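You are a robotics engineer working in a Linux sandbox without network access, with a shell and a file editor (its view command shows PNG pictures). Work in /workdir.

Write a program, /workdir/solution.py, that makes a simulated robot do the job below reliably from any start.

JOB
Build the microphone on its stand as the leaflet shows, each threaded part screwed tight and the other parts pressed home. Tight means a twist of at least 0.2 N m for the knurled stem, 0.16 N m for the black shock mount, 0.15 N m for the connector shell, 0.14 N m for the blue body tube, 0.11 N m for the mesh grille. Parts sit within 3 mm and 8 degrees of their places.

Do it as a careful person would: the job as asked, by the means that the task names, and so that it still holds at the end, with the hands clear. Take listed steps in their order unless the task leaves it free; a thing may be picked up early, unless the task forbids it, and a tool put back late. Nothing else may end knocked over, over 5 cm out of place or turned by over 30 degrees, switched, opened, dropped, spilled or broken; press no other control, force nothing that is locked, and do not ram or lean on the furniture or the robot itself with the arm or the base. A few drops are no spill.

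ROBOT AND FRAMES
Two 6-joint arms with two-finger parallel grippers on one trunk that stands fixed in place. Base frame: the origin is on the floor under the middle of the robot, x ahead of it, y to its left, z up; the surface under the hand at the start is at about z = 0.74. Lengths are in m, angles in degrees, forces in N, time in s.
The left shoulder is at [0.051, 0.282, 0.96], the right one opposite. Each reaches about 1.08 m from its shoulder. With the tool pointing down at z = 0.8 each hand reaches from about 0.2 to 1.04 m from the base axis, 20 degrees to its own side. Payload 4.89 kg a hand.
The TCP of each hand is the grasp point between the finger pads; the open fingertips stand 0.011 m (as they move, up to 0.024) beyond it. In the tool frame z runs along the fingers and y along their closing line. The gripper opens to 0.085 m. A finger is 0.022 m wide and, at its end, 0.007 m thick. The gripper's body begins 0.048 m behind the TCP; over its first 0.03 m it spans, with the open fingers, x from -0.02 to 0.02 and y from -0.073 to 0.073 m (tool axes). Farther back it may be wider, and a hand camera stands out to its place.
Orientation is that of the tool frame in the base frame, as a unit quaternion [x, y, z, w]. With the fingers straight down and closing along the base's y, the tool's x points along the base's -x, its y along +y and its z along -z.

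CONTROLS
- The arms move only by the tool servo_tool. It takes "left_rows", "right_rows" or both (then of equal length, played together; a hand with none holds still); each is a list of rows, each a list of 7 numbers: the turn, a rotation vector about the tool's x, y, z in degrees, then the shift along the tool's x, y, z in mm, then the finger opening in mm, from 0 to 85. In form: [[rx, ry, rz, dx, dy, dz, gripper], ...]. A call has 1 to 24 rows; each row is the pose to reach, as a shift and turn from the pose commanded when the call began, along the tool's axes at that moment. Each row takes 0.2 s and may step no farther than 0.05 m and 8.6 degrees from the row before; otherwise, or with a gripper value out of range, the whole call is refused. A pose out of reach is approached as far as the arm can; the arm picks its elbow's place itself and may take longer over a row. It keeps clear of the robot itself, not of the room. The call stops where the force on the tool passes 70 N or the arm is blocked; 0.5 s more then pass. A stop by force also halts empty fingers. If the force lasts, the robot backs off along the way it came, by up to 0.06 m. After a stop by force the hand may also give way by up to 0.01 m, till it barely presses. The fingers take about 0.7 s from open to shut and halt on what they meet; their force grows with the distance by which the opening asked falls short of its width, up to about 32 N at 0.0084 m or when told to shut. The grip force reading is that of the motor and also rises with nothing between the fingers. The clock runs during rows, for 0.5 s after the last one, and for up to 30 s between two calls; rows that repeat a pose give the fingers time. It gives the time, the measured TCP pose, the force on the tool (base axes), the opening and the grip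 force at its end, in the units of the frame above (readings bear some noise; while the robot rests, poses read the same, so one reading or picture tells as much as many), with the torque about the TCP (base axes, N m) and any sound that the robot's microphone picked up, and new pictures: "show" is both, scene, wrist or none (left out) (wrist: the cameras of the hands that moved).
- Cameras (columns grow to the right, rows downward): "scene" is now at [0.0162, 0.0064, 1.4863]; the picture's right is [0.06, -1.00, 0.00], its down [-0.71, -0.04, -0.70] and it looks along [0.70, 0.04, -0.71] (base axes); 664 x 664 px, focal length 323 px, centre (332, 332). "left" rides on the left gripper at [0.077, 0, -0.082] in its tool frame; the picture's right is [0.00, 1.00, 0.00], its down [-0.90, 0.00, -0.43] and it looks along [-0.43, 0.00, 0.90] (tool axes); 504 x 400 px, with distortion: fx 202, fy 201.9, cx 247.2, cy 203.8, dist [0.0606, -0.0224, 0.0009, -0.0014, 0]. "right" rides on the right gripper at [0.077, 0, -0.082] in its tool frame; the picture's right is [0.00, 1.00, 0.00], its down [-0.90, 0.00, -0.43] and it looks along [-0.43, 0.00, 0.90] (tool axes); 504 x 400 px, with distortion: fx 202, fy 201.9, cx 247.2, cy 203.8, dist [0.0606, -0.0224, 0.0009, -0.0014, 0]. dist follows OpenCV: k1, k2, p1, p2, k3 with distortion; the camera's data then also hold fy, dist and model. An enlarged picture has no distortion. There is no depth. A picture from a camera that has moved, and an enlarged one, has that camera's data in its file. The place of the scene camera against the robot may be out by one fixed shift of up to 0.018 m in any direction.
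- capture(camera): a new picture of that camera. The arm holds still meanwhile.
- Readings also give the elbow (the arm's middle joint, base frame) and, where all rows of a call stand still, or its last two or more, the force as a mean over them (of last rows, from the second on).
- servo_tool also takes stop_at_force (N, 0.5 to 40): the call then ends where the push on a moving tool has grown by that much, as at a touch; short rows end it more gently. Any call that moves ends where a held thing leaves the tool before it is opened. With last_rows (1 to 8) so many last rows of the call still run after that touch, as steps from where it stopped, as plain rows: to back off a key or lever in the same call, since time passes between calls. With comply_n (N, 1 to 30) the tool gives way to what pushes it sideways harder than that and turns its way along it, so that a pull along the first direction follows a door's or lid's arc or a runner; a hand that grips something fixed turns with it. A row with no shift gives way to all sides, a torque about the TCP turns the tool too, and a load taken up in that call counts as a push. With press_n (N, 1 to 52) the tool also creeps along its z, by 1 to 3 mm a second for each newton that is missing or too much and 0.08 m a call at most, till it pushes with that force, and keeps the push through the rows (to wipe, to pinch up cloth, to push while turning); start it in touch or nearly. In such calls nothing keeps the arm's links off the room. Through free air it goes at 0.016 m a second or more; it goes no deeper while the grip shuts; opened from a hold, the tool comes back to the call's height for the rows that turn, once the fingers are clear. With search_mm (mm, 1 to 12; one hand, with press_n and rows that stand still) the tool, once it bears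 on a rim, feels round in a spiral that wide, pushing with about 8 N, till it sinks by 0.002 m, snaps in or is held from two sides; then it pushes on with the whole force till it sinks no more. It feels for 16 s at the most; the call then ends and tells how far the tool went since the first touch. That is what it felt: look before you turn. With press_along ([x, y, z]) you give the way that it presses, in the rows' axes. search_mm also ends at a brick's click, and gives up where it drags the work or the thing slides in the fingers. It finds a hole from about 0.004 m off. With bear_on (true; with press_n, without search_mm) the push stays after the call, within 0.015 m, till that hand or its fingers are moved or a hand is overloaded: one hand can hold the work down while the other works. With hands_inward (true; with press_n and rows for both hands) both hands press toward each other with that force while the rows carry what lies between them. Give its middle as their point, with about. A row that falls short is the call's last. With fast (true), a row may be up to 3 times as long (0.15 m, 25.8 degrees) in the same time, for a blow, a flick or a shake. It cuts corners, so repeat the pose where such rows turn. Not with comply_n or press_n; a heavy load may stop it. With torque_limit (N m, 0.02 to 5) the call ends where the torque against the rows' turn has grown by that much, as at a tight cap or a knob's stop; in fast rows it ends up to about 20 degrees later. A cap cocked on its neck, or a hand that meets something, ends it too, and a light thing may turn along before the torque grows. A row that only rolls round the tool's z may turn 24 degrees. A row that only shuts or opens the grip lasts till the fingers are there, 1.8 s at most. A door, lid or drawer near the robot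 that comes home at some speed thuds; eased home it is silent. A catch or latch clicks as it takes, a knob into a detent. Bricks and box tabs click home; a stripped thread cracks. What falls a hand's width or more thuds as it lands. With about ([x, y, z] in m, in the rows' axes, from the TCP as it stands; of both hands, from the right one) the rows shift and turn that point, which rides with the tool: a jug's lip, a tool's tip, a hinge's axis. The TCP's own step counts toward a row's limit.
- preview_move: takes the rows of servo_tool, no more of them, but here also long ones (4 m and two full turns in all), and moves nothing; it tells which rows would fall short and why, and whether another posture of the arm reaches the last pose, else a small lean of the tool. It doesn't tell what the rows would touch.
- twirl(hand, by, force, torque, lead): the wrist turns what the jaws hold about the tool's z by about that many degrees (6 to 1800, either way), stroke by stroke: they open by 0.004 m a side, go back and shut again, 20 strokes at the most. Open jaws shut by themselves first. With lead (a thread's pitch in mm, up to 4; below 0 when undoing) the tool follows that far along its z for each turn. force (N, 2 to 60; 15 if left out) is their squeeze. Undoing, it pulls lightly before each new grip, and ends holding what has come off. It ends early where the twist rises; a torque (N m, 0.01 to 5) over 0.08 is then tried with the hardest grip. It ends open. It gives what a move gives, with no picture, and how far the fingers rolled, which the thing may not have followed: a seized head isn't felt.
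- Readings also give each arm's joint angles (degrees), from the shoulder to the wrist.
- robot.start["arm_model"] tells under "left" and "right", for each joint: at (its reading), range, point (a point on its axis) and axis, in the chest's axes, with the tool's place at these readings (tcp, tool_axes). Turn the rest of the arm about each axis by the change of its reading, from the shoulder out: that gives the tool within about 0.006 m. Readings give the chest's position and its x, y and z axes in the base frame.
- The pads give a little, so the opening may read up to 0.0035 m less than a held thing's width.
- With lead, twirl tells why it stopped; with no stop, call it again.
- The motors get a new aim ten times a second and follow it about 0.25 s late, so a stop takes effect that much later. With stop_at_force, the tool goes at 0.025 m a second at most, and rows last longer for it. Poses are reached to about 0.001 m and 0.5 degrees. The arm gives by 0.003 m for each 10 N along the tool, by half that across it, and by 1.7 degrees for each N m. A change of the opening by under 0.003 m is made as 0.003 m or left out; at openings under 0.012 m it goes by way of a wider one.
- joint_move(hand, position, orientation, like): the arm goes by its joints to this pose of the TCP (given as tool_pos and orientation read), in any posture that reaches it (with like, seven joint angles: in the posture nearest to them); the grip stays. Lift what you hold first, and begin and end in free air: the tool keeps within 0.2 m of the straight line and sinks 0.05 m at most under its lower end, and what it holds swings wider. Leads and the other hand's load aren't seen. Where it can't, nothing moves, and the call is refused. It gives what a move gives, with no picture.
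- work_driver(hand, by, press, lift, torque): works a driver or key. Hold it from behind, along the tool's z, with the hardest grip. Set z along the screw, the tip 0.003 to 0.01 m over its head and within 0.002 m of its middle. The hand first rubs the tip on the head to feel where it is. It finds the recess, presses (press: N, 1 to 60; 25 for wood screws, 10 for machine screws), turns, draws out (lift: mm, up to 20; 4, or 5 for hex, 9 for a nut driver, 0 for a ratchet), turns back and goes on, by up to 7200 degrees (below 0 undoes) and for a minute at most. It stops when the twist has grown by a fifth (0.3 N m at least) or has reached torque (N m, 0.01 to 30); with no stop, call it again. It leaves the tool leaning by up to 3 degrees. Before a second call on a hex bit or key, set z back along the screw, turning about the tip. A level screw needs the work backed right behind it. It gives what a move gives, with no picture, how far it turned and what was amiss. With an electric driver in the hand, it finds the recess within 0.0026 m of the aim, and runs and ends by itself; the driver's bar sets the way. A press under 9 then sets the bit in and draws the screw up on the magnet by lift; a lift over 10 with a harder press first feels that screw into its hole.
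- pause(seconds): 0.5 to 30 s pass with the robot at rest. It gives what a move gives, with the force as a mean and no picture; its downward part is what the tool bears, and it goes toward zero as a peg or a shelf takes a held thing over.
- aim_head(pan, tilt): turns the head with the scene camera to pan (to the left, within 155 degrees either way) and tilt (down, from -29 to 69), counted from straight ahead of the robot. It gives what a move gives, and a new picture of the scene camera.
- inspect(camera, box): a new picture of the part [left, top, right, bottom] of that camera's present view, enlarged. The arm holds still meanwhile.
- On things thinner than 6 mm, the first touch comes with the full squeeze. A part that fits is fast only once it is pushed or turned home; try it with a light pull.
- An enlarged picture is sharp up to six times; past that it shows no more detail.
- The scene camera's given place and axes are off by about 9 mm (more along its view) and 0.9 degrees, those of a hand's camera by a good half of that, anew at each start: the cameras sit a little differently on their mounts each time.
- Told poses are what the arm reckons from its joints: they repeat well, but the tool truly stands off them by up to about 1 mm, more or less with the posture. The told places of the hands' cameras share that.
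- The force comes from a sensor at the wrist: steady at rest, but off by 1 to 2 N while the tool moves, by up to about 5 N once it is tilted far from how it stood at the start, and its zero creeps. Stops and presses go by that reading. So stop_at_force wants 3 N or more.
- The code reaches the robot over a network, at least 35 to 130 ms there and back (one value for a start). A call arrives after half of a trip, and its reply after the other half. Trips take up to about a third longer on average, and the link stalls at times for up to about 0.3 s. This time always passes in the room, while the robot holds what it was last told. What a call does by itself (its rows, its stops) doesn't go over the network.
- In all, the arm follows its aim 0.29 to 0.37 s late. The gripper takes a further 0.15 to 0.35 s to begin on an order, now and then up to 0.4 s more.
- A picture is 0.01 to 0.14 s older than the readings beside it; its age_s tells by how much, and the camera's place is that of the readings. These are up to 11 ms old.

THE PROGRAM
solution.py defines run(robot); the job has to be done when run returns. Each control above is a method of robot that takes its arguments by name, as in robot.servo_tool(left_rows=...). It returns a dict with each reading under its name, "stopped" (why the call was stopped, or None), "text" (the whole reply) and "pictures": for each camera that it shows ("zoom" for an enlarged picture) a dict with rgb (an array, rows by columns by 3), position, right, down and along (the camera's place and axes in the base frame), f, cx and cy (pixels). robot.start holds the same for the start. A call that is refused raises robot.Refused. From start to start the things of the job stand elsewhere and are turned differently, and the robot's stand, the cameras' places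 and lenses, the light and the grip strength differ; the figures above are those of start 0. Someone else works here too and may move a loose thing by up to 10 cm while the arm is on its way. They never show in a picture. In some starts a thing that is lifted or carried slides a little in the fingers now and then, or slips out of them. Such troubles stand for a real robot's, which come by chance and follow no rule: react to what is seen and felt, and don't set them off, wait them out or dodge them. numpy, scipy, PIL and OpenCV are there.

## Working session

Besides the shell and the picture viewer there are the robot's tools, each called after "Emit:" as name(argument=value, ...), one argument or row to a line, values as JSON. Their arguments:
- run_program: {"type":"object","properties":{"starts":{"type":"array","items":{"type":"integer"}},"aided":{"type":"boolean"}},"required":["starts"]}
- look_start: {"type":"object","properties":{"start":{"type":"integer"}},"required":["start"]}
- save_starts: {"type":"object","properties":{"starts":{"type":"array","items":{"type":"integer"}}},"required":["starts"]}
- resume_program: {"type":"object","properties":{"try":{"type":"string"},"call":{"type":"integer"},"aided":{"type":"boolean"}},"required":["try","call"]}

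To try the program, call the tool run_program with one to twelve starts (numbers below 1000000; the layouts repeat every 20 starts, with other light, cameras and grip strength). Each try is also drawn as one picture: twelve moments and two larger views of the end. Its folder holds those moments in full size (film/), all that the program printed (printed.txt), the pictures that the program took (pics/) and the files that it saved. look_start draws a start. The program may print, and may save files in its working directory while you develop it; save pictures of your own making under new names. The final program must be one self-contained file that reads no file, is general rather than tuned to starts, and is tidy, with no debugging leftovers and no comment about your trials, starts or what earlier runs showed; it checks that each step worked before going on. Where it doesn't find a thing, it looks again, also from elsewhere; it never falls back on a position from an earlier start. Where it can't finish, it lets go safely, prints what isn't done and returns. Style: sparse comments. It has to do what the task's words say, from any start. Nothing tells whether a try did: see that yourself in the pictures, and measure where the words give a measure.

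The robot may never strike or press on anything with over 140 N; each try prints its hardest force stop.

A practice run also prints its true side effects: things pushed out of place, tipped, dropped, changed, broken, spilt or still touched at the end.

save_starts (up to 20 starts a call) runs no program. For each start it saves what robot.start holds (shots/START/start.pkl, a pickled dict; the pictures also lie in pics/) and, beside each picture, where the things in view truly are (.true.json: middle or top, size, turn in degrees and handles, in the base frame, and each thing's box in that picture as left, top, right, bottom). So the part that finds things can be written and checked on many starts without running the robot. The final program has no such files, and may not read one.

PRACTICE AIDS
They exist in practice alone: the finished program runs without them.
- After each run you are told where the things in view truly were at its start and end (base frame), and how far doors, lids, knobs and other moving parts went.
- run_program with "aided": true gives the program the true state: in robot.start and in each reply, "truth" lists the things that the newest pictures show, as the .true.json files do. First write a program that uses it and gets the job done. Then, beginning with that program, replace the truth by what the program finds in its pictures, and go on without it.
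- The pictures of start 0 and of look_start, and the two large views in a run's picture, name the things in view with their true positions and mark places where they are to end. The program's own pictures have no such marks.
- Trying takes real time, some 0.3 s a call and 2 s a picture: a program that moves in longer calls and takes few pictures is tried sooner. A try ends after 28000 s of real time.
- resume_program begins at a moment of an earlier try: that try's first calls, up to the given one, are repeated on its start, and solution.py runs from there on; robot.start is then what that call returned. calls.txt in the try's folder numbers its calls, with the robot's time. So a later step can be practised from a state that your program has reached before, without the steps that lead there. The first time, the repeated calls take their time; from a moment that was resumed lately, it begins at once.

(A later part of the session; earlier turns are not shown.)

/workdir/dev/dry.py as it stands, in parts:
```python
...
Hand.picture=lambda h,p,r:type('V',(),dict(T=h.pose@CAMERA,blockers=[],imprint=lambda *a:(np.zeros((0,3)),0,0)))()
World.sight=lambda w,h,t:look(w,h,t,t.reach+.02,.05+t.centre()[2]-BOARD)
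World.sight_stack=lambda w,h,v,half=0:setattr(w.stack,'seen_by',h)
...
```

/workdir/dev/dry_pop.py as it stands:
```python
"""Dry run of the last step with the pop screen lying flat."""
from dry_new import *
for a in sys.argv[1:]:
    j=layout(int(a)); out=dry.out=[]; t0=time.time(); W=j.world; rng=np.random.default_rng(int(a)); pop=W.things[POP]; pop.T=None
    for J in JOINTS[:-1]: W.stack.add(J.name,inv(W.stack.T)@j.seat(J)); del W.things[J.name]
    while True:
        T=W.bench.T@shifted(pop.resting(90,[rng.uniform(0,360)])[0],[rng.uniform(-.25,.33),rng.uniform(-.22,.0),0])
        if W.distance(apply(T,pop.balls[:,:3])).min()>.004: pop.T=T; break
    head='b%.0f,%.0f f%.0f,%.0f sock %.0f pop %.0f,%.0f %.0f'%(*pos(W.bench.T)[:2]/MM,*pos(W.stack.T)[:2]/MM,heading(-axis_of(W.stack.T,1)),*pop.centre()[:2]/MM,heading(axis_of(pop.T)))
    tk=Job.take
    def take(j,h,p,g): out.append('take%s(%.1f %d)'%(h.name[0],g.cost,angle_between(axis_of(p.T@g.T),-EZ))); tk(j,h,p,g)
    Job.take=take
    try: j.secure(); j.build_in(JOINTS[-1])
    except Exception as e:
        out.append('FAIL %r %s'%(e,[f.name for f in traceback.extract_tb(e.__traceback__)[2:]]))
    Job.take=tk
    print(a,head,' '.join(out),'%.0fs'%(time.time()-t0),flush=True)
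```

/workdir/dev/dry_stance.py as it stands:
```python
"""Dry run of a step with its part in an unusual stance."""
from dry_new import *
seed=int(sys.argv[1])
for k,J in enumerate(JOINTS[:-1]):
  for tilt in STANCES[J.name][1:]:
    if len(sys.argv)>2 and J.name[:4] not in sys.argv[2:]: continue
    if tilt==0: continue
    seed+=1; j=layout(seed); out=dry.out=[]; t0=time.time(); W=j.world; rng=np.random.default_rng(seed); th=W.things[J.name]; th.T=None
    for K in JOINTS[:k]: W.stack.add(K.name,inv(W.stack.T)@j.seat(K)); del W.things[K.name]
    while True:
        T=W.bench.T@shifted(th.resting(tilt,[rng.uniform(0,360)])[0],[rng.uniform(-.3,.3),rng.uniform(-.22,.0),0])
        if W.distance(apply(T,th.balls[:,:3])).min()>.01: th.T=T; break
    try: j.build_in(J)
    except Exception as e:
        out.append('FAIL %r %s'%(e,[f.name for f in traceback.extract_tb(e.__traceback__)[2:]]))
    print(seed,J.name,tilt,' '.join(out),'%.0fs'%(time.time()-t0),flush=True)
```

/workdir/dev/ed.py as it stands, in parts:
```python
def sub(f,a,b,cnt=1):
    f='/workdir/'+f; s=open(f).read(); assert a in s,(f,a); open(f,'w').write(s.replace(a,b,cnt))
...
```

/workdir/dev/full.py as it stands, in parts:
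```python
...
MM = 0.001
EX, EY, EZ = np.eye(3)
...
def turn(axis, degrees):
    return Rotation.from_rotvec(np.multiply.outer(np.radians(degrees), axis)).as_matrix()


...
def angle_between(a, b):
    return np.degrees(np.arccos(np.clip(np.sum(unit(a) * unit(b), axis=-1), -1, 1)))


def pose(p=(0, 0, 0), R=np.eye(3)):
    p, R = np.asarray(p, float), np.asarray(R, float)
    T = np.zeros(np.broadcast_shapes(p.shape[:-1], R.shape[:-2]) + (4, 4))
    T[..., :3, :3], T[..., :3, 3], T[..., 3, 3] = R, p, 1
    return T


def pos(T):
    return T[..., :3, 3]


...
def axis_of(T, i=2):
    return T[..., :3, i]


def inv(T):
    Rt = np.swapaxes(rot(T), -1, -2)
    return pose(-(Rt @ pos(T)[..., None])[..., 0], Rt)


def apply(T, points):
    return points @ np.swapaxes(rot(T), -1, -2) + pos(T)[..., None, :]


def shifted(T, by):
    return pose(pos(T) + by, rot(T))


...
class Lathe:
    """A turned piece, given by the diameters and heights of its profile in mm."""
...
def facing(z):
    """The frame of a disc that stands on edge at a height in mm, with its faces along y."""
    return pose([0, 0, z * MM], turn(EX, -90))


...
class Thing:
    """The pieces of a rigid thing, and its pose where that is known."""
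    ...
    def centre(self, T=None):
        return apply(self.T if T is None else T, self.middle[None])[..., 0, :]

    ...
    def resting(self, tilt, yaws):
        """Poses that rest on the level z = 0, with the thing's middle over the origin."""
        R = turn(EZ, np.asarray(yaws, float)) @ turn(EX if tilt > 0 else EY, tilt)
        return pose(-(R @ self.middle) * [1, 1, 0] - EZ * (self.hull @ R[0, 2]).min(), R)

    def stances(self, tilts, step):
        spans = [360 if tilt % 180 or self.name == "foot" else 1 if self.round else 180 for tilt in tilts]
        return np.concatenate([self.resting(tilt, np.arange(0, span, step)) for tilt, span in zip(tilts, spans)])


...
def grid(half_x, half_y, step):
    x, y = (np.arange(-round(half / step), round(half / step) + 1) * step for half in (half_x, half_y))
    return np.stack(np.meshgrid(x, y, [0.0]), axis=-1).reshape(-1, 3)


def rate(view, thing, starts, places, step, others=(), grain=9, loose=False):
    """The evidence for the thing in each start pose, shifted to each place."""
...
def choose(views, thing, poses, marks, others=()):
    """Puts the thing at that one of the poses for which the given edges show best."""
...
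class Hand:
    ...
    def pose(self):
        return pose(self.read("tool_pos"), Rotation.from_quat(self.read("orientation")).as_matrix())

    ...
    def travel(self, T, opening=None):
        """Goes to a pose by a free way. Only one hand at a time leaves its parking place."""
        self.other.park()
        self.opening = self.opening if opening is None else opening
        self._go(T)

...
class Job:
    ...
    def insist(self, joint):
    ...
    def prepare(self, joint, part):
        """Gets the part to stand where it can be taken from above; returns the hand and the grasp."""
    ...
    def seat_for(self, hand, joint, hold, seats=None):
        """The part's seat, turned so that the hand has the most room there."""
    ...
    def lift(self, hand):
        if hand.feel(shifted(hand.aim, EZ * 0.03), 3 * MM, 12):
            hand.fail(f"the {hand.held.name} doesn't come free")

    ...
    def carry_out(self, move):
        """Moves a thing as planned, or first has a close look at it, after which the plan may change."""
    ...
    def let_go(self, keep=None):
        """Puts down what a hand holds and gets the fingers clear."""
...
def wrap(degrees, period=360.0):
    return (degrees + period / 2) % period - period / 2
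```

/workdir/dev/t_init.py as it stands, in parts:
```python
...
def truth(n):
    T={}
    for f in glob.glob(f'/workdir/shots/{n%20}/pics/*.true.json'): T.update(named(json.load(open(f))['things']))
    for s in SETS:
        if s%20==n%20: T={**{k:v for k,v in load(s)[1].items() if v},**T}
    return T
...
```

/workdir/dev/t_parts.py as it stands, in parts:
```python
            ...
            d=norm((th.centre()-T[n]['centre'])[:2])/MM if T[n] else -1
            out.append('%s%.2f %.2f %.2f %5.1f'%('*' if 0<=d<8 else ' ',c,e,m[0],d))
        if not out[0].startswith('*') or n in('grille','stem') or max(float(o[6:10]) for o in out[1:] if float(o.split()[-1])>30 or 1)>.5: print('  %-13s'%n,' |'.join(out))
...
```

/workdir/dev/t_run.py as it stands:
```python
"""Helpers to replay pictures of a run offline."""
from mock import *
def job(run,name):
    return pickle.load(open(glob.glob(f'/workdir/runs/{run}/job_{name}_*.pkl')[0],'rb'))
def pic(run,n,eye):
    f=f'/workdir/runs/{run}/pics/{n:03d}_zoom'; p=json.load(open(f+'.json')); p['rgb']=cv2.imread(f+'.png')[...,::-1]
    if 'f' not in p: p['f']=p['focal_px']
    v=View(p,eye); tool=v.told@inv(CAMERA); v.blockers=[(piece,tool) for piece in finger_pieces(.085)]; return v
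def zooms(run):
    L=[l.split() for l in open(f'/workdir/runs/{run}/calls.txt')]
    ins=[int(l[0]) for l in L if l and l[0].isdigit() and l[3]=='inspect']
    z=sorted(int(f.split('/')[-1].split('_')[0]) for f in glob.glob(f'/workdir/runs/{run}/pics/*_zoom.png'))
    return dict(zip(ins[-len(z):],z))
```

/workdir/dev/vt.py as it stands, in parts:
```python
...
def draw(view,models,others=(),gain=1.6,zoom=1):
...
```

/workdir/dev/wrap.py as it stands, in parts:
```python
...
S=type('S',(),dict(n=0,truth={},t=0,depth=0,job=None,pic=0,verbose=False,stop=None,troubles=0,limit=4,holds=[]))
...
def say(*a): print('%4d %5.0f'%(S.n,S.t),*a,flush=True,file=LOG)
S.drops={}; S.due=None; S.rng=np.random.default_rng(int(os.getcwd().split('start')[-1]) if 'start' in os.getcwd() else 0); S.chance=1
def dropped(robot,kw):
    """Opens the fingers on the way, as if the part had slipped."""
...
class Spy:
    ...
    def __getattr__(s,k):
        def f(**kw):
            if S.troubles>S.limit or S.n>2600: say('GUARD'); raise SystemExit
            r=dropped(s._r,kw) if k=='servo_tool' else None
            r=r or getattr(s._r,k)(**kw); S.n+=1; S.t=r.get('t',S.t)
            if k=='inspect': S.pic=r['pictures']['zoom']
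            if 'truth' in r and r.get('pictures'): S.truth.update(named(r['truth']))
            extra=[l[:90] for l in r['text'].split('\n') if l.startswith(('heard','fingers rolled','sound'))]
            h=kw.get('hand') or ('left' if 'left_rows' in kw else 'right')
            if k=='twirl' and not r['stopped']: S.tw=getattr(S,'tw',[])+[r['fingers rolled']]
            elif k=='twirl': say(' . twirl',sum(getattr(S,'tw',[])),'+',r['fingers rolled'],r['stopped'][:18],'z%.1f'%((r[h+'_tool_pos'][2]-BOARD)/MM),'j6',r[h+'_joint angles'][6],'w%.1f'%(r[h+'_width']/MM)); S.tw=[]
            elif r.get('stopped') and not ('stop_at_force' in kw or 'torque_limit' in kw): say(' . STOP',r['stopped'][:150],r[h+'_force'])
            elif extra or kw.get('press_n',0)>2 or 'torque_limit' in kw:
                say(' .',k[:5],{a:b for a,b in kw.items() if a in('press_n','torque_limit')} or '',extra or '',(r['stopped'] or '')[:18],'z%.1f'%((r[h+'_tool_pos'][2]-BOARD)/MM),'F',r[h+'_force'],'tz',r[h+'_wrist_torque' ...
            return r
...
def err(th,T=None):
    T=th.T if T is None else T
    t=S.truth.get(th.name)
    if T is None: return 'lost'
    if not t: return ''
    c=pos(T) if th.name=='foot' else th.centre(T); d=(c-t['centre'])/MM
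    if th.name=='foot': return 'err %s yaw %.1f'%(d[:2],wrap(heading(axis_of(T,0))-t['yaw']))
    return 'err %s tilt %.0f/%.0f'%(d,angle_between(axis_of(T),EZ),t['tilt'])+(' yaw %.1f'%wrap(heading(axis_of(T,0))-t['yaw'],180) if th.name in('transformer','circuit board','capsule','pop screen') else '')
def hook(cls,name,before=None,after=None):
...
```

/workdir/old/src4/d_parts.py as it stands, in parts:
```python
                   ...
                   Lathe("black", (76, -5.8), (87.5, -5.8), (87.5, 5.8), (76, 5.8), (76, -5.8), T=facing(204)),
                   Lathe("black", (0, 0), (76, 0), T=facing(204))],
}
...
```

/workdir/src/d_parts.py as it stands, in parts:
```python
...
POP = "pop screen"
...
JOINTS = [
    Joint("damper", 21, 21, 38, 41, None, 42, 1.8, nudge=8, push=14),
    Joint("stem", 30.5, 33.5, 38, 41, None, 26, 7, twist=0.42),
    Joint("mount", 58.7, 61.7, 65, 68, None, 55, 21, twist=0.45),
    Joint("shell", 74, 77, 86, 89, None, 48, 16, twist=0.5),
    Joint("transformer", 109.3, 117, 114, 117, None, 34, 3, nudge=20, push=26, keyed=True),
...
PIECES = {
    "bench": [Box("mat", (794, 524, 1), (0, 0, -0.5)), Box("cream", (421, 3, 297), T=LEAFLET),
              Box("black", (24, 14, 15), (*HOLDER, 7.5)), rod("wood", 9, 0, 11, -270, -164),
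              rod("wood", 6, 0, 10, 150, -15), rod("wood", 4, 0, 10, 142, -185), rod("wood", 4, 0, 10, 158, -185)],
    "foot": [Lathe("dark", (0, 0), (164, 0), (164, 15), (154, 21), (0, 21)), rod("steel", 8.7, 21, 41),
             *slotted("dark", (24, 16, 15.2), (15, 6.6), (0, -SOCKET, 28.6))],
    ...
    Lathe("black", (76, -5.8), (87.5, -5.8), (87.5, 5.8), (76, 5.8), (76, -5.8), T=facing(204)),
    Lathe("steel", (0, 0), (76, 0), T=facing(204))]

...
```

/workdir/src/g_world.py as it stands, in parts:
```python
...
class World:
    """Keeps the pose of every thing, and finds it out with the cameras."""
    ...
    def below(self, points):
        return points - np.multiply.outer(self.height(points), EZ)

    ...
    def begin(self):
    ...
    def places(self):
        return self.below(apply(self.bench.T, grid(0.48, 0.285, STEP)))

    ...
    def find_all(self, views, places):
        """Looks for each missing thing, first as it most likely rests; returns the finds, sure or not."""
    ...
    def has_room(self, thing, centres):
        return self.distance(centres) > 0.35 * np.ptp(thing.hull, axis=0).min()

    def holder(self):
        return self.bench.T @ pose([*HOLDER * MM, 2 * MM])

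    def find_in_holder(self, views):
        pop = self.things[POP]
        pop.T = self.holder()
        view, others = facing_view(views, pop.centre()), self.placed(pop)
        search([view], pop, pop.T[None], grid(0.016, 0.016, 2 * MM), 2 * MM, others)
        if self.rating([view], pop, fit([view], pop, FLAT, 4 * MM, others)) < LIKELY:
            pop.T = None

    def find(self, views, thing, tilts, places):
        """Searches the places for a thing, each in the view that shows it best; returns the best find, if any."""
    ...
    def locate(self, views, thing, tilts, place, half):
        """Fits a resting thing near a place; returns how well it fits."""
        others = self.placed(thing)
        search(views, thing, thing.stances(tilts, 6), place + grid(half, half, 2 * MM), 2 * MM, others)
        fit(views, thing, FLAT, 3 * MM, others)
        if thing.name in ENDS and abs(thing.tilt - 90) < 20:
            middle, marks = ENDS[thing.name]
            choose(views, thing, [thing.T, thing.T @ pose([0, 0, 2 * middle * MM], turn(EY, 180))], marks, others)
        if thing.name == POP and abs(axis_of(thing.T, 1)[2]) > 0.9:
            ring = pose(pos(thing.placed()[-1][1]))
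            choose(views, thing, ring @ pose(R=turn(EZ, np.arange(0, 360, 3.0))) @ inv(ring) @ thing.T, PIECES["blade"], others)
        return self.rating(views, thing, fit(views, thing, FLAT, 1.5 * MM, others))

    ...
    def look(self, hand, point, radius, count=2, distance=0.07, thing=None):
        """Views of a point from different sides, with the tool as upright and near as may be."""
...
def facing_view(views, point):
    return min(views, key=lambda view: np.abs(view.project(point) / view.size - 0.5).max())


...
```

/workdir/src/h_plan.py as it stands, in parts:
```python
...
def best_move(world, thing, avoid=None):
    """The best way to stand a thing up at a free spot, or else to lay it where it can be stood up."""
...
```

```bash
cd /workdir/dev; export OMP_NUM_THREADS=1; cat > t_popfind.py <<'EOF'
from t_run import *
np.set_printoptions(precision=3,suppress=True)
ims=[]
for run,n0,true in (('067_start433',118,(.484,-.092,.782)),('067_start427',115,(.492,-.155,.759)),('067_start421',126,(.44,-.126,.79))):
    j=job(run,'popscreen'); W=j.world; pop=W.things[POP]; pop.T=None
    tiles=[pic(run,n,W.scene) for n in range(n0,n0+6)]
    for t in tiles: t.blockers=[]
    t0=time.time(); F=W.find_all(tiles,W.places())
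    print(run,[(round(f.rating,2),f.centre,int(angle_between(axis_of(f.T),EZ))) for f in F],true,pop.T is not None,'%.0fs'%(time.time()-t0))
    pop.T=max(F,key=lambda f:f.rating).T; ims.append(cv2.resize(draw(facing_view(tiles,pop.centre()),[pop]),(600,600)))
    if '427' in run:
        V=[pic(run,n,W.hands[1].eye) for n in (143,148)]
        print(W.locate(V,pop,(90,),W.below(np.array([.589,-.147,.759])),.018),pop.centre())
        ims+=[cv2.resize(draw(v,[pop]),(600,600)) for v in V]
ims.append(ims[0]*0)
cv2.imwrite('/tmp/m.png',np.vstack([np.hstack(ims[:3]),np.hstack(ims[3:6])])[...,::-1])
EOF
python t_popfind.py
```

```text
067_start433 [] (0.484, -0.092, 0.782) False 35sTraceback (most recent call last):
  File "/workdir/dev/t_popfind.py", line 10, in <module>
    pop.T=max(F,key=lambda f:f.rating).T; ims.append(cv2.resize(draw(facing_view(tiles,pop.centre()),[pop]),(600,600)))
          ~~~^^^^^^^^^^^^^^^^^^^^^^^^^
ValueError: max() iterable argument is empty
```

View /tmp/m.png

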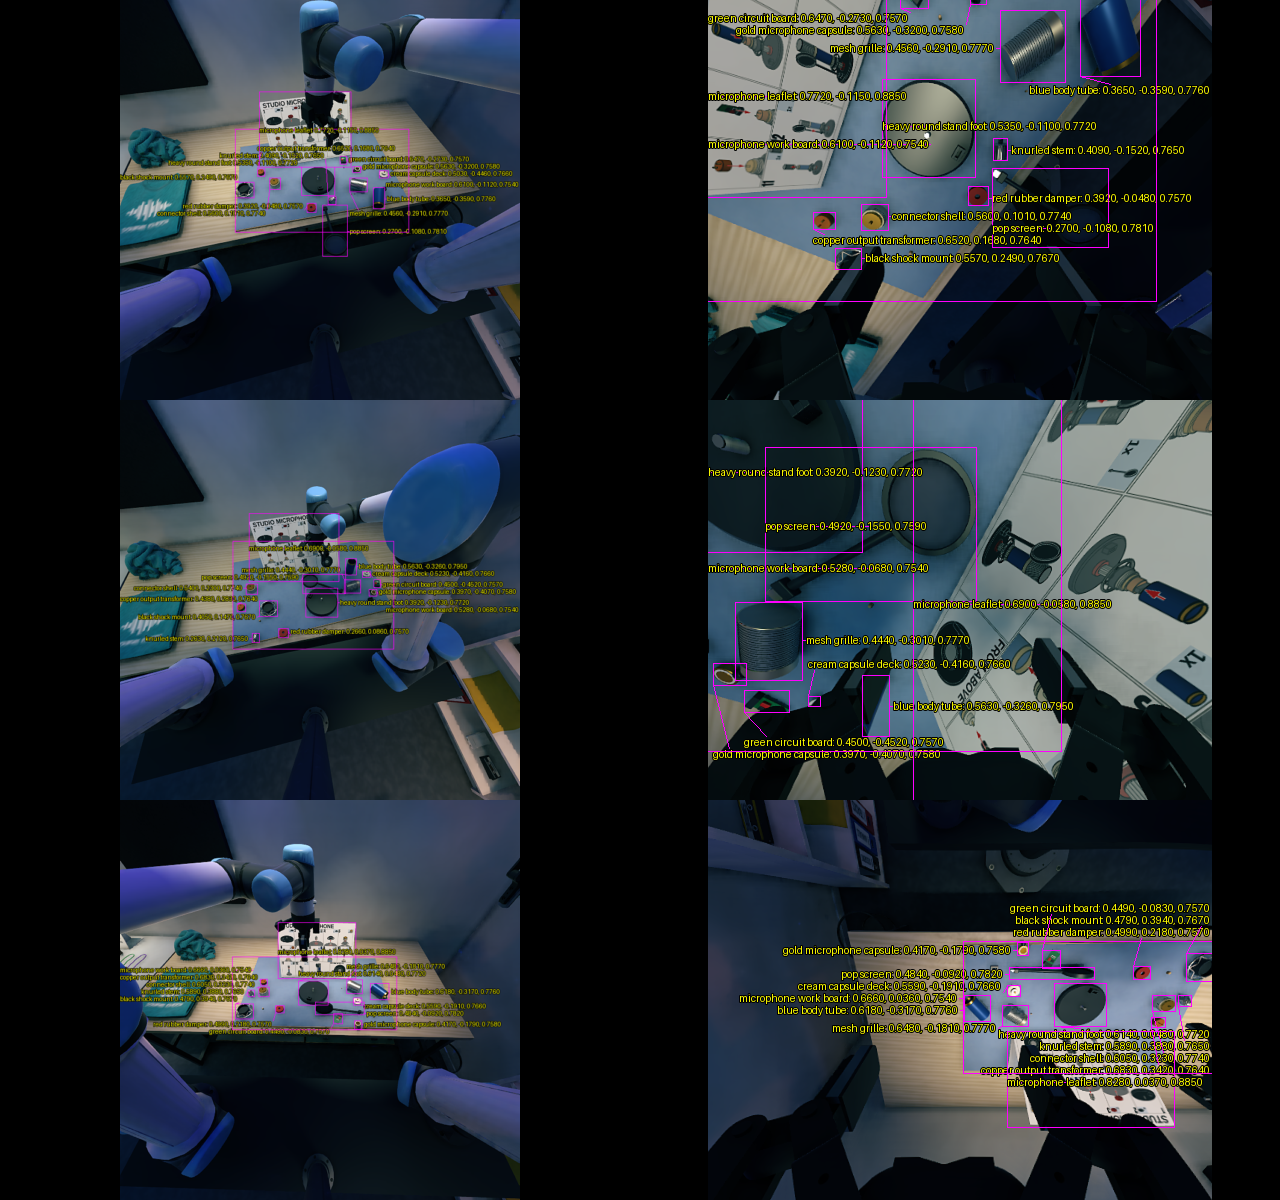

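```bash
cd /workdir/dev; export OMP_NUM_THREADS=1; cat > t_popfind2.py <<'EOF'
from t_run import *
np.set_printoptions(precision=3,suppress=True)
ims=[]
for run,n0,true in (('067_start433',118,(.484,-.092,.782)),('067_start427',115,(.492,-.155,.759)),('067_start421',126,(.44,-.126,.79))):
    j=job(run,'popscreen'); W=j.world; pop=W.things[POP]; pop.T=None; true=np.array(true)
    tiles=[pic(run,n,W.scene) for n in range(n0,n0+6)]
    for t in tiles: t.blockers=[]
    v=facing_view(tiles,true); tilts=(90,) if '427' in run else (-79,)
    print(run,W.locate([v],pop,tilts,W.below(true),.012),pop.centre(),true); T=pop.T; ims.append(cv2.resize(draw(v,[pop]),(600,600))); pop.T=None
    P=W.below(true)+grid(.02,.02,STEP)
    print(' coarse',rate(v,pop,pop.stances(tilts,12),P,STEP,loose=True).max(),rate(v,pop,pop.stances(tilts,4),P,STEP,loose=True).max(), 'room',W.has_room(pop,true))
    t0=time.time(); F=W.find(tiles,pop,tilts,W.places()); print(' ',[(round(f.rating,2),f.centre) for f in F],time.time()-t0)
cv2.imwrite('/tmp/m.png',np.hstack(ims)[...,::-1])
EOF
python t_popfind2.py
```

```text
067_start433 0.4535824682212064 [ 0.483 -0.091  0.783] [ 0.484 -0.092  0.782]
 coarse -0.37537435 -0.31372952 room True
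  [] 4.7136712074279785
067_start427 0.9482474613217208 [ 0.49  -0.153  0.758] [ 0.492 -0.155  0.759]
 coarse 0.120652094 0.18720861 room True
  [(np.float64(1.07), array([ 0.493, -0.155,  0.758]))] 6.180851459503174
067_start421 0.4916123525103989 [ 0.448 -0.127  0.783] [ 0.44  -0.126  0.79 ]
 coarse -0.3630158 -0.31706223 room True
  [] 4.881450414657593
```

View /tmp/m.png

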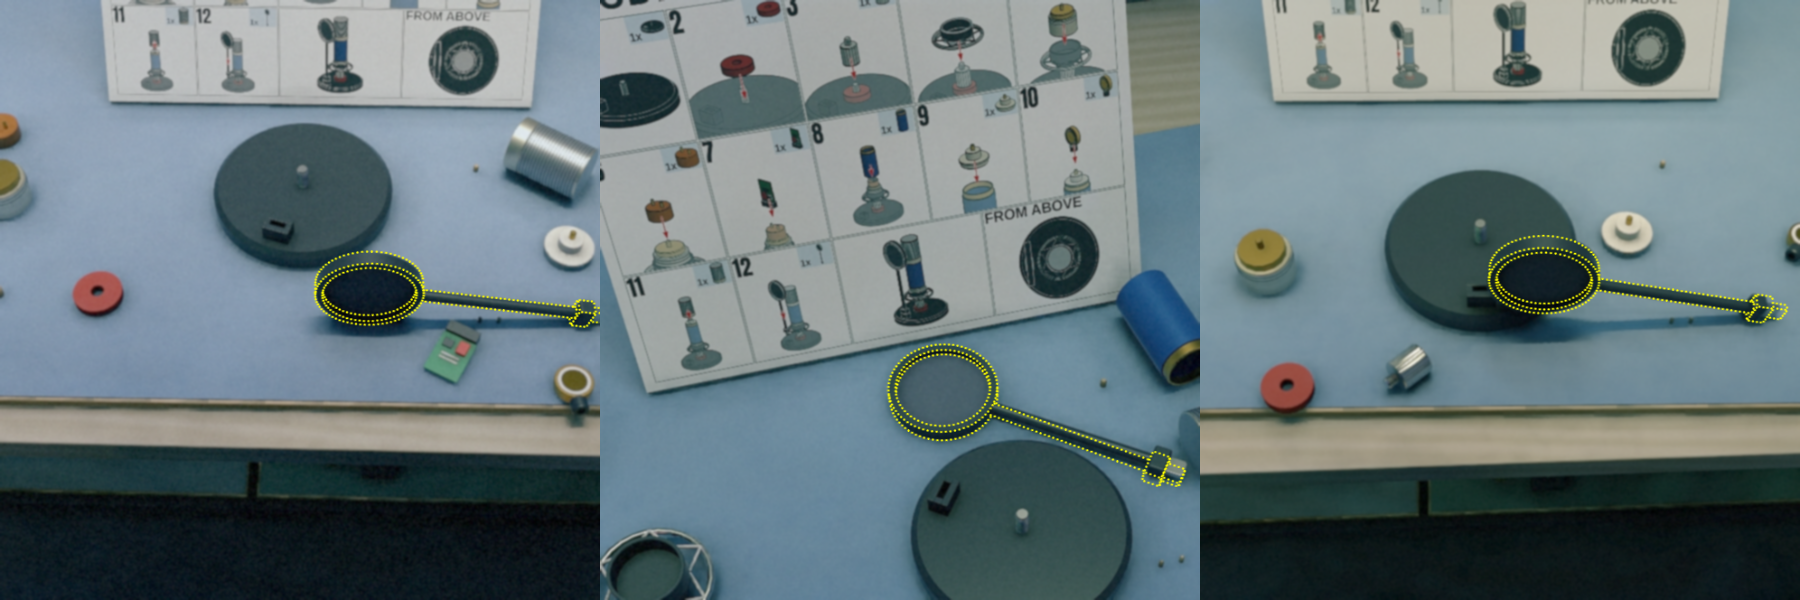

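```bash
cd /workdir/dev; export OMP_NUM_THREADS=1; cat > t_popfind2.py <<'EOF'
from t_run import *
np.set_printoptions(precision=3,suppress=True)
for run,n0,true in (('067_start433',118,(.484,-.092,.782)),('067_start427',115,(.492,-.155,.759)),('067_start421',126,(.44,-.126,.79))):
  j=job(run,'popscreen'); W=j.world; pop=W.things[POP]; pop.T=None; true=np.array(true)
  tiles=[pic(run,n,W.scene) for n in range(n0,n0+6)]; first=[pic(run,n,W.scene) for n in sorted(zooms(run).values())[:6]]
  for t in tiles+first: t.blockers=[]
  for col in ('steel','dark','black'):
    pop.pieces[-1][0].colour=col
    v=facing_view(tiles,true); tilts=(90,) if '427' in run else (-79,)
    r=W.locate([v],pop,tilts,W.below(true),.012); pop.T=None
    P=W.below(true)+grid(.02,.02,STEP); c=rate(v,pop,pop.stances(tilts,12),P,STEP,loose=True).max()
    F=W.find(tiles,pop,tilts,W.places()); pop.T=None
    W.find_in_holder(first); u=pop.T is not None and (pos(pop.T)-pos(W.holder()))/MM; pop.T=None
    print(run,col,'%.2f %.2f'%(r,c),[(round(f.rating,2),f.centre) for f in F],u)
EOF
python t_popfind2.py
```

```text
067_start433 steel 0.45 -0.38 [] [ 0.02 -0.24 -0.  ]
067_start433 dark 0.53 -0.30 [(np.float64(0.31), array([0.505, 0.006, 0.783]))] [ 0.02 -0.24 -0.  ]
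067_start433 black 0.96 0.18 [(np.float64(0.96), array([ 0.483, -0.091,  0.783]))] [ 0.02 -0.24 -0.  ]
067_start427 steel 0.95 0.12 [(np.float64(1.07), array([ 0.493, -0.155,  0.758]))] [-0.41  -0.753 -0.   ]
067_start427 dark 1.03 0.23 [(np.float64(1.18), array([ 0.493, -0.155,  0.758]))] [-0.41  -0.753 -0.   ]
067_start427 black 0.88 0.08 [(np.float64(0.88), array([ 0.49 , -0.153,  0.758]))] [-0.41  -0.753 -0.   ]
067_start421 steel 0.49 -0.36 [] [-0.048 -0.525 -0.   ]
067_start421 dark 0.66 -0.31 [] [-0.048 -0.525 -0.   ]
067_start421 black 1.17 0.11 [(np.float64(1.17), array([ 0.448, -0.127,  0.783]))] [-0.048 -0.525 -0.   ]
```

```bash
cd /workdir/dev; export OMP_NUM_THREADS=1; python - <<'EOF'
from ed import *
sub('src/d_parts.py','Lathe("steel", (0, 0), (76, 0), T=facing(204))','Lathe("black", (0, 0), (76, 0), T=facing(204))')
sub('src/g_world.py','''            choose(views, thing, ring @ pose(R=turn(EZ, np.arange(0, 360, 3.0))) @ inv(ring) @ thing.T, PIECES["blade"], others)
''','''            poses = ring @ pose(R=turn(EZ, np.arange(0, 360, 3.0))) @ inv(ring) @ thing.T
            choose(views, thing, poses, PIECES["blade"], others)
''')
sub('dev/wrap.py','''            if S.troubles>S.limit or S.n>2600: say('GUARD'); raise SystemExit''','''            if S.troubles>S.limit or S.n>2600 or time.process_time()>S.cpu: say('GUARD'); raise SystemExit''')
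sub('dev/wrap.py','S.chance=1\n','S.chance=1; S.cpu=500\n')
sub('dev/dry_pop.py','pop.resting(90,','pop.resting(90 if int(a)<2100 else -79,')
sub('dev/dry.py','World.sight=lambda','Job.sight_upright=lambda j,h,t:look(j.world,h,t,.05,.1)\nWorld.sight=lambda') if 0 else 0
EOF
cd ..; python build.py; cd dev
cat > t_drop.py <<'EOF'
"""Drops each part once on its way to the stand, and sees whether it can be got ready again."""
import wrap; from wrap import *
def build_in(j,joint):
    w=j.world; part=w.things[joint.name]
    if joint.name==POP and not hasattr(S,'laid') and S.lay:
        S.laid=1; S.drops[POP]=0
        while part.tilt<20: j.carry_out(best_move(w,part))
    if joint.name==POP: return real(j,joint)
    S.chance=.35; hand,grasp=j.prepare(joint,part)
    if S.drops[joint.name]<=0: return say('RECOVERED',joint.name,err(part))
    S.chance=1; j.take(hand,part,grasp); j.lift(hand)
    hand.travel(shifted(j.seat_for(hand,joint,hand.hold),EZ*.04)@inv(hand.hold)); say('no drop?'); j.let_go()
real=Job.build_in
def do(j):
    w=j.world; w.begin(); names=[JOINTS[-1]]+[JOINTS[i] for i in S.rng.permutation(10)]; t0=time.time()
    for joint in names:
        if time.time()-t0>1800: break
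        j.todo=[joint]; S.drops={joint.name:1}; S.troubles=0; S.cpu=time.process_time()+110; S.chance=1
        try: j.insist(joint)
        except (SystemExit,Trouble) as e:
            t=S.truth.get(joint.name); say('LOST',joint.name,e,t and (apply(inv(w.bench.T),np.array([t['centre']]))[0]/MM,t['tilt']))
            S.troubles=0; S.cpu=1e9; S.drops={}; j.let_go(); w.things.pop(joint.name,None) if joint.name!=POP else setattr(w.things[POP],'T',pose([0,3,0]))
        if POP not in w.things: w.things[POP]=Thing(POP); w.things[POP].T=pose([0,3,0]); w.things[POP].moves=1
    S.cpu=1e9
def run(robot):
    S.lay=int(os.getcwd().split('start')[-1])%2
    Job.build_in=build_in; hook(Job,'build_in'); Job.do=do
    sv=World.still_there; World.still_there=lambda w,t,th:pos(th.T)[1]>2 or sv(w,t,th)
    Job.secure=lambda j:0
    wrap.run(robot,limit=4)
EOF
(timeout 570 python dry_pop.py $(seq 2100 2115) > /tmp/dp.txt 2>&1; timeout 400 python dry_new.py 1009 >> /tmp/dp.txt 2>&1;  python dry_stance.py 3000 deck caps >> /tmp/dp.txt 2>&1 ) & timeout 330 python dry.py 2 5 16 > /tmp/d1.txt 2>&1; wait; cat /tmp/dp.txt /tmp/d1.txt
```

```text
2100 b852,-38 f704,-3 sock -176 pop 672,-328 -166 FAIL Trouble('no hand can get at the pop screen') ['prepare', 'next_move'] 0s
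2101 b542,-55 f363,-52 sock 4 pop 348,111 52 takel(2.1 63) 3s
2102 b549,-5 f372,-56 sock 85 pop 489,-132 -128 FAIL Trouble('no hand can get at the pop screen') ['prepare', 'next_move'] 1s
2103 b742,-44 f588,-60 sock -171 pop 669,5 -78 taker(2.2 63) 6s
2104 b652,56 f502,96 sock -2 pop 569,18 -161 FAIL Trouble('no hand can get at the pop screen') ['prepare', 'next_move'] 2s
2105 b568,2 f405,30 sock 71 pop 418,143 152 FAIL Trouble('no hand can get at the pop screen') ['prepare', 'next_move'] 1s
2106 b612,-11 f476,67 sock 115 pop 425,242 -28 FAIL Trouble('no hand can get at the pop screen') ['prepare', 'next_move'] 0s
2107 b582,28 f430,-36 sock -113 pop 471,175 -143 FAIL Trouble('no hand can get at the pop screen') ['prepare', 'next_move'] 0s
2108 b793,-11 f633,4 sock -124 pop 679,-209 -108 taker(2.3 63) 3s
2109 b566,-102 f381,-72 sock 123 pop 416,-205 -169 FAIL Trouble('no hand can get at the pop screen') ['prepare', 'next_move'] 0s
2110 b611,-162 f541,-91 sock -122 pop 567,-439 -109 taker(2.3 63) 3s
2111 b654,-93 f584,-71 sock -44 pop 512,-148 -29 FAIL Trouble('no hand can get at the pop screen') ['prepare', 'next_move'] 2s
2112 b811,-14 f686,25 sock 36 pop 595,-235 117 takel(2.2 63) 7s
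2113 b602,-0 f432,-27 sock -125 pop 537,-224 -4 FAIL Trouble('no hand can get at the pop screen') ['prepare', 'next_move'] 0s
2114 b587,-120 f523,-169 sock -126 pop 437,25 14 FAIL Trouble('no hand can get at the pop screen') ['prepare', 'next_move'] 0s
2115 b611,-135 f419,-127 sock 25 pop 606,-166 -109 taker(2.2 63) 3s
1009 b531,-102 f422,-118 stem^l(3.2 49>40 w26) pop ~r(6.5 15>63 w11) circ^r(4.3 41>50 w30) tube^r(2.3 40>49 w47) caps~r(4.8 4>4 w32) caps^r(3.6 45>50 w32) gril^r(2.3 39>50 w50) 79s
3001 deck 134 deck~l(10.4 44>49 w44) deck^l(1.5 29>10 w22) 51s
3002 capsule -75 caps^l(2.0 35>40 w10) 5s
2 tube~r(4.3 10>10 w47) circ~r(5.3 5>21 w30) stem^l(3.1 40>49 w26) circ^r(3.4 42>49 w30) tube^r(3.3 49>39 w47) caps~r(5.8 4>4 w32) caps^r(3.6 45>50 w32) gril~r(3.8 0>0 w50) gril^r(2.3 39>50 w50) 108s 5150 rows
5 gril^r(2.6 40>49 w50) stem^l(3.3 49>40 w26) circ~r(5.9 18>18 w30) circ^r(3.5 41>50 w30) tube^r(2.4 39>50 w47) caps^r(4.6 35>59 w32) 64s 4795 rows
16 gril^r(2.5 39>50 w50) stem^l(3.1 39>50 w26) circ^r(4.2 32>59 w30) tube^l(4.0 19>70 w47) deck~r(1.7 20>20 w22) caps~l(4.8 4>4 w32) caps^r(3.5 45>49 w32) 99s 5308 rows
```

```bash
cd /workdir; ls; ls src dev old; wc -l src/*.py; ps aux | grep python | head
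```

```text
build.py
data
dev
old
pics
runs
shots
solution.py
src
start0
dev:
__pycache__
ba.py
base.py
collect.py
digest.sh
dims.py
dry.py
dry_new.py
dry_pop.py
dry_risk.py
dry_stance.py
ed.py
exp.py
full.py
mock.py
mont.py
pr.sh
stub.py
stub_keep.py
t_1009.py
t_1009b.py
t_25.py
t_343.py
t_9.py
t_all.py
t_bench.py
t_caps.py
t_close.py
t_close2.py
t_crop.py
t_dbg.py
t_dist.py
t_drop.py
t_ends.py
t_feat.py
t_find.py
t_hold.py
t_holder.py
t_holds.py
t_init.py
t_lean.py
t_like.py
t_like2.py
t_like3.py
t_lr.py
t_parts.py
t_pcb2.py
t_piv.py
t_pop.py
t_popfind.py
t_popfind2.py
t_popseat.py
t_rest.py
t_route.py
t_run.py
t_runway.py
t_sight.py
t_sight2.py
t_stem.py
t_stem2.py
t_stem3.py
tiles.py
v_hold.py
vt.py
why.py
wrap.py

old:
solution_066.py
src1
src2
src3
src4
src5
src6
src7
src8

src:
a_geom.py
b_arm.py
c_shapes.py
d_parts.py
e_vision.py
f_hand.py
g_world.py
h_plan.py
i_job.py
   119 src/a_geom.py
   122 src/b_arm.py
   124 src/c_shapes.py
    86 src/d_parts.py
   323 src/e_vision.py
   260 src/f_hand.py
   373 src/g_world.py
   208 src/h_plan.py
   453 src/i_job.py
  2068 total
agent    31060  0.0  0.0   4320  2632 ?        S    19:03   0:00 grep python
```

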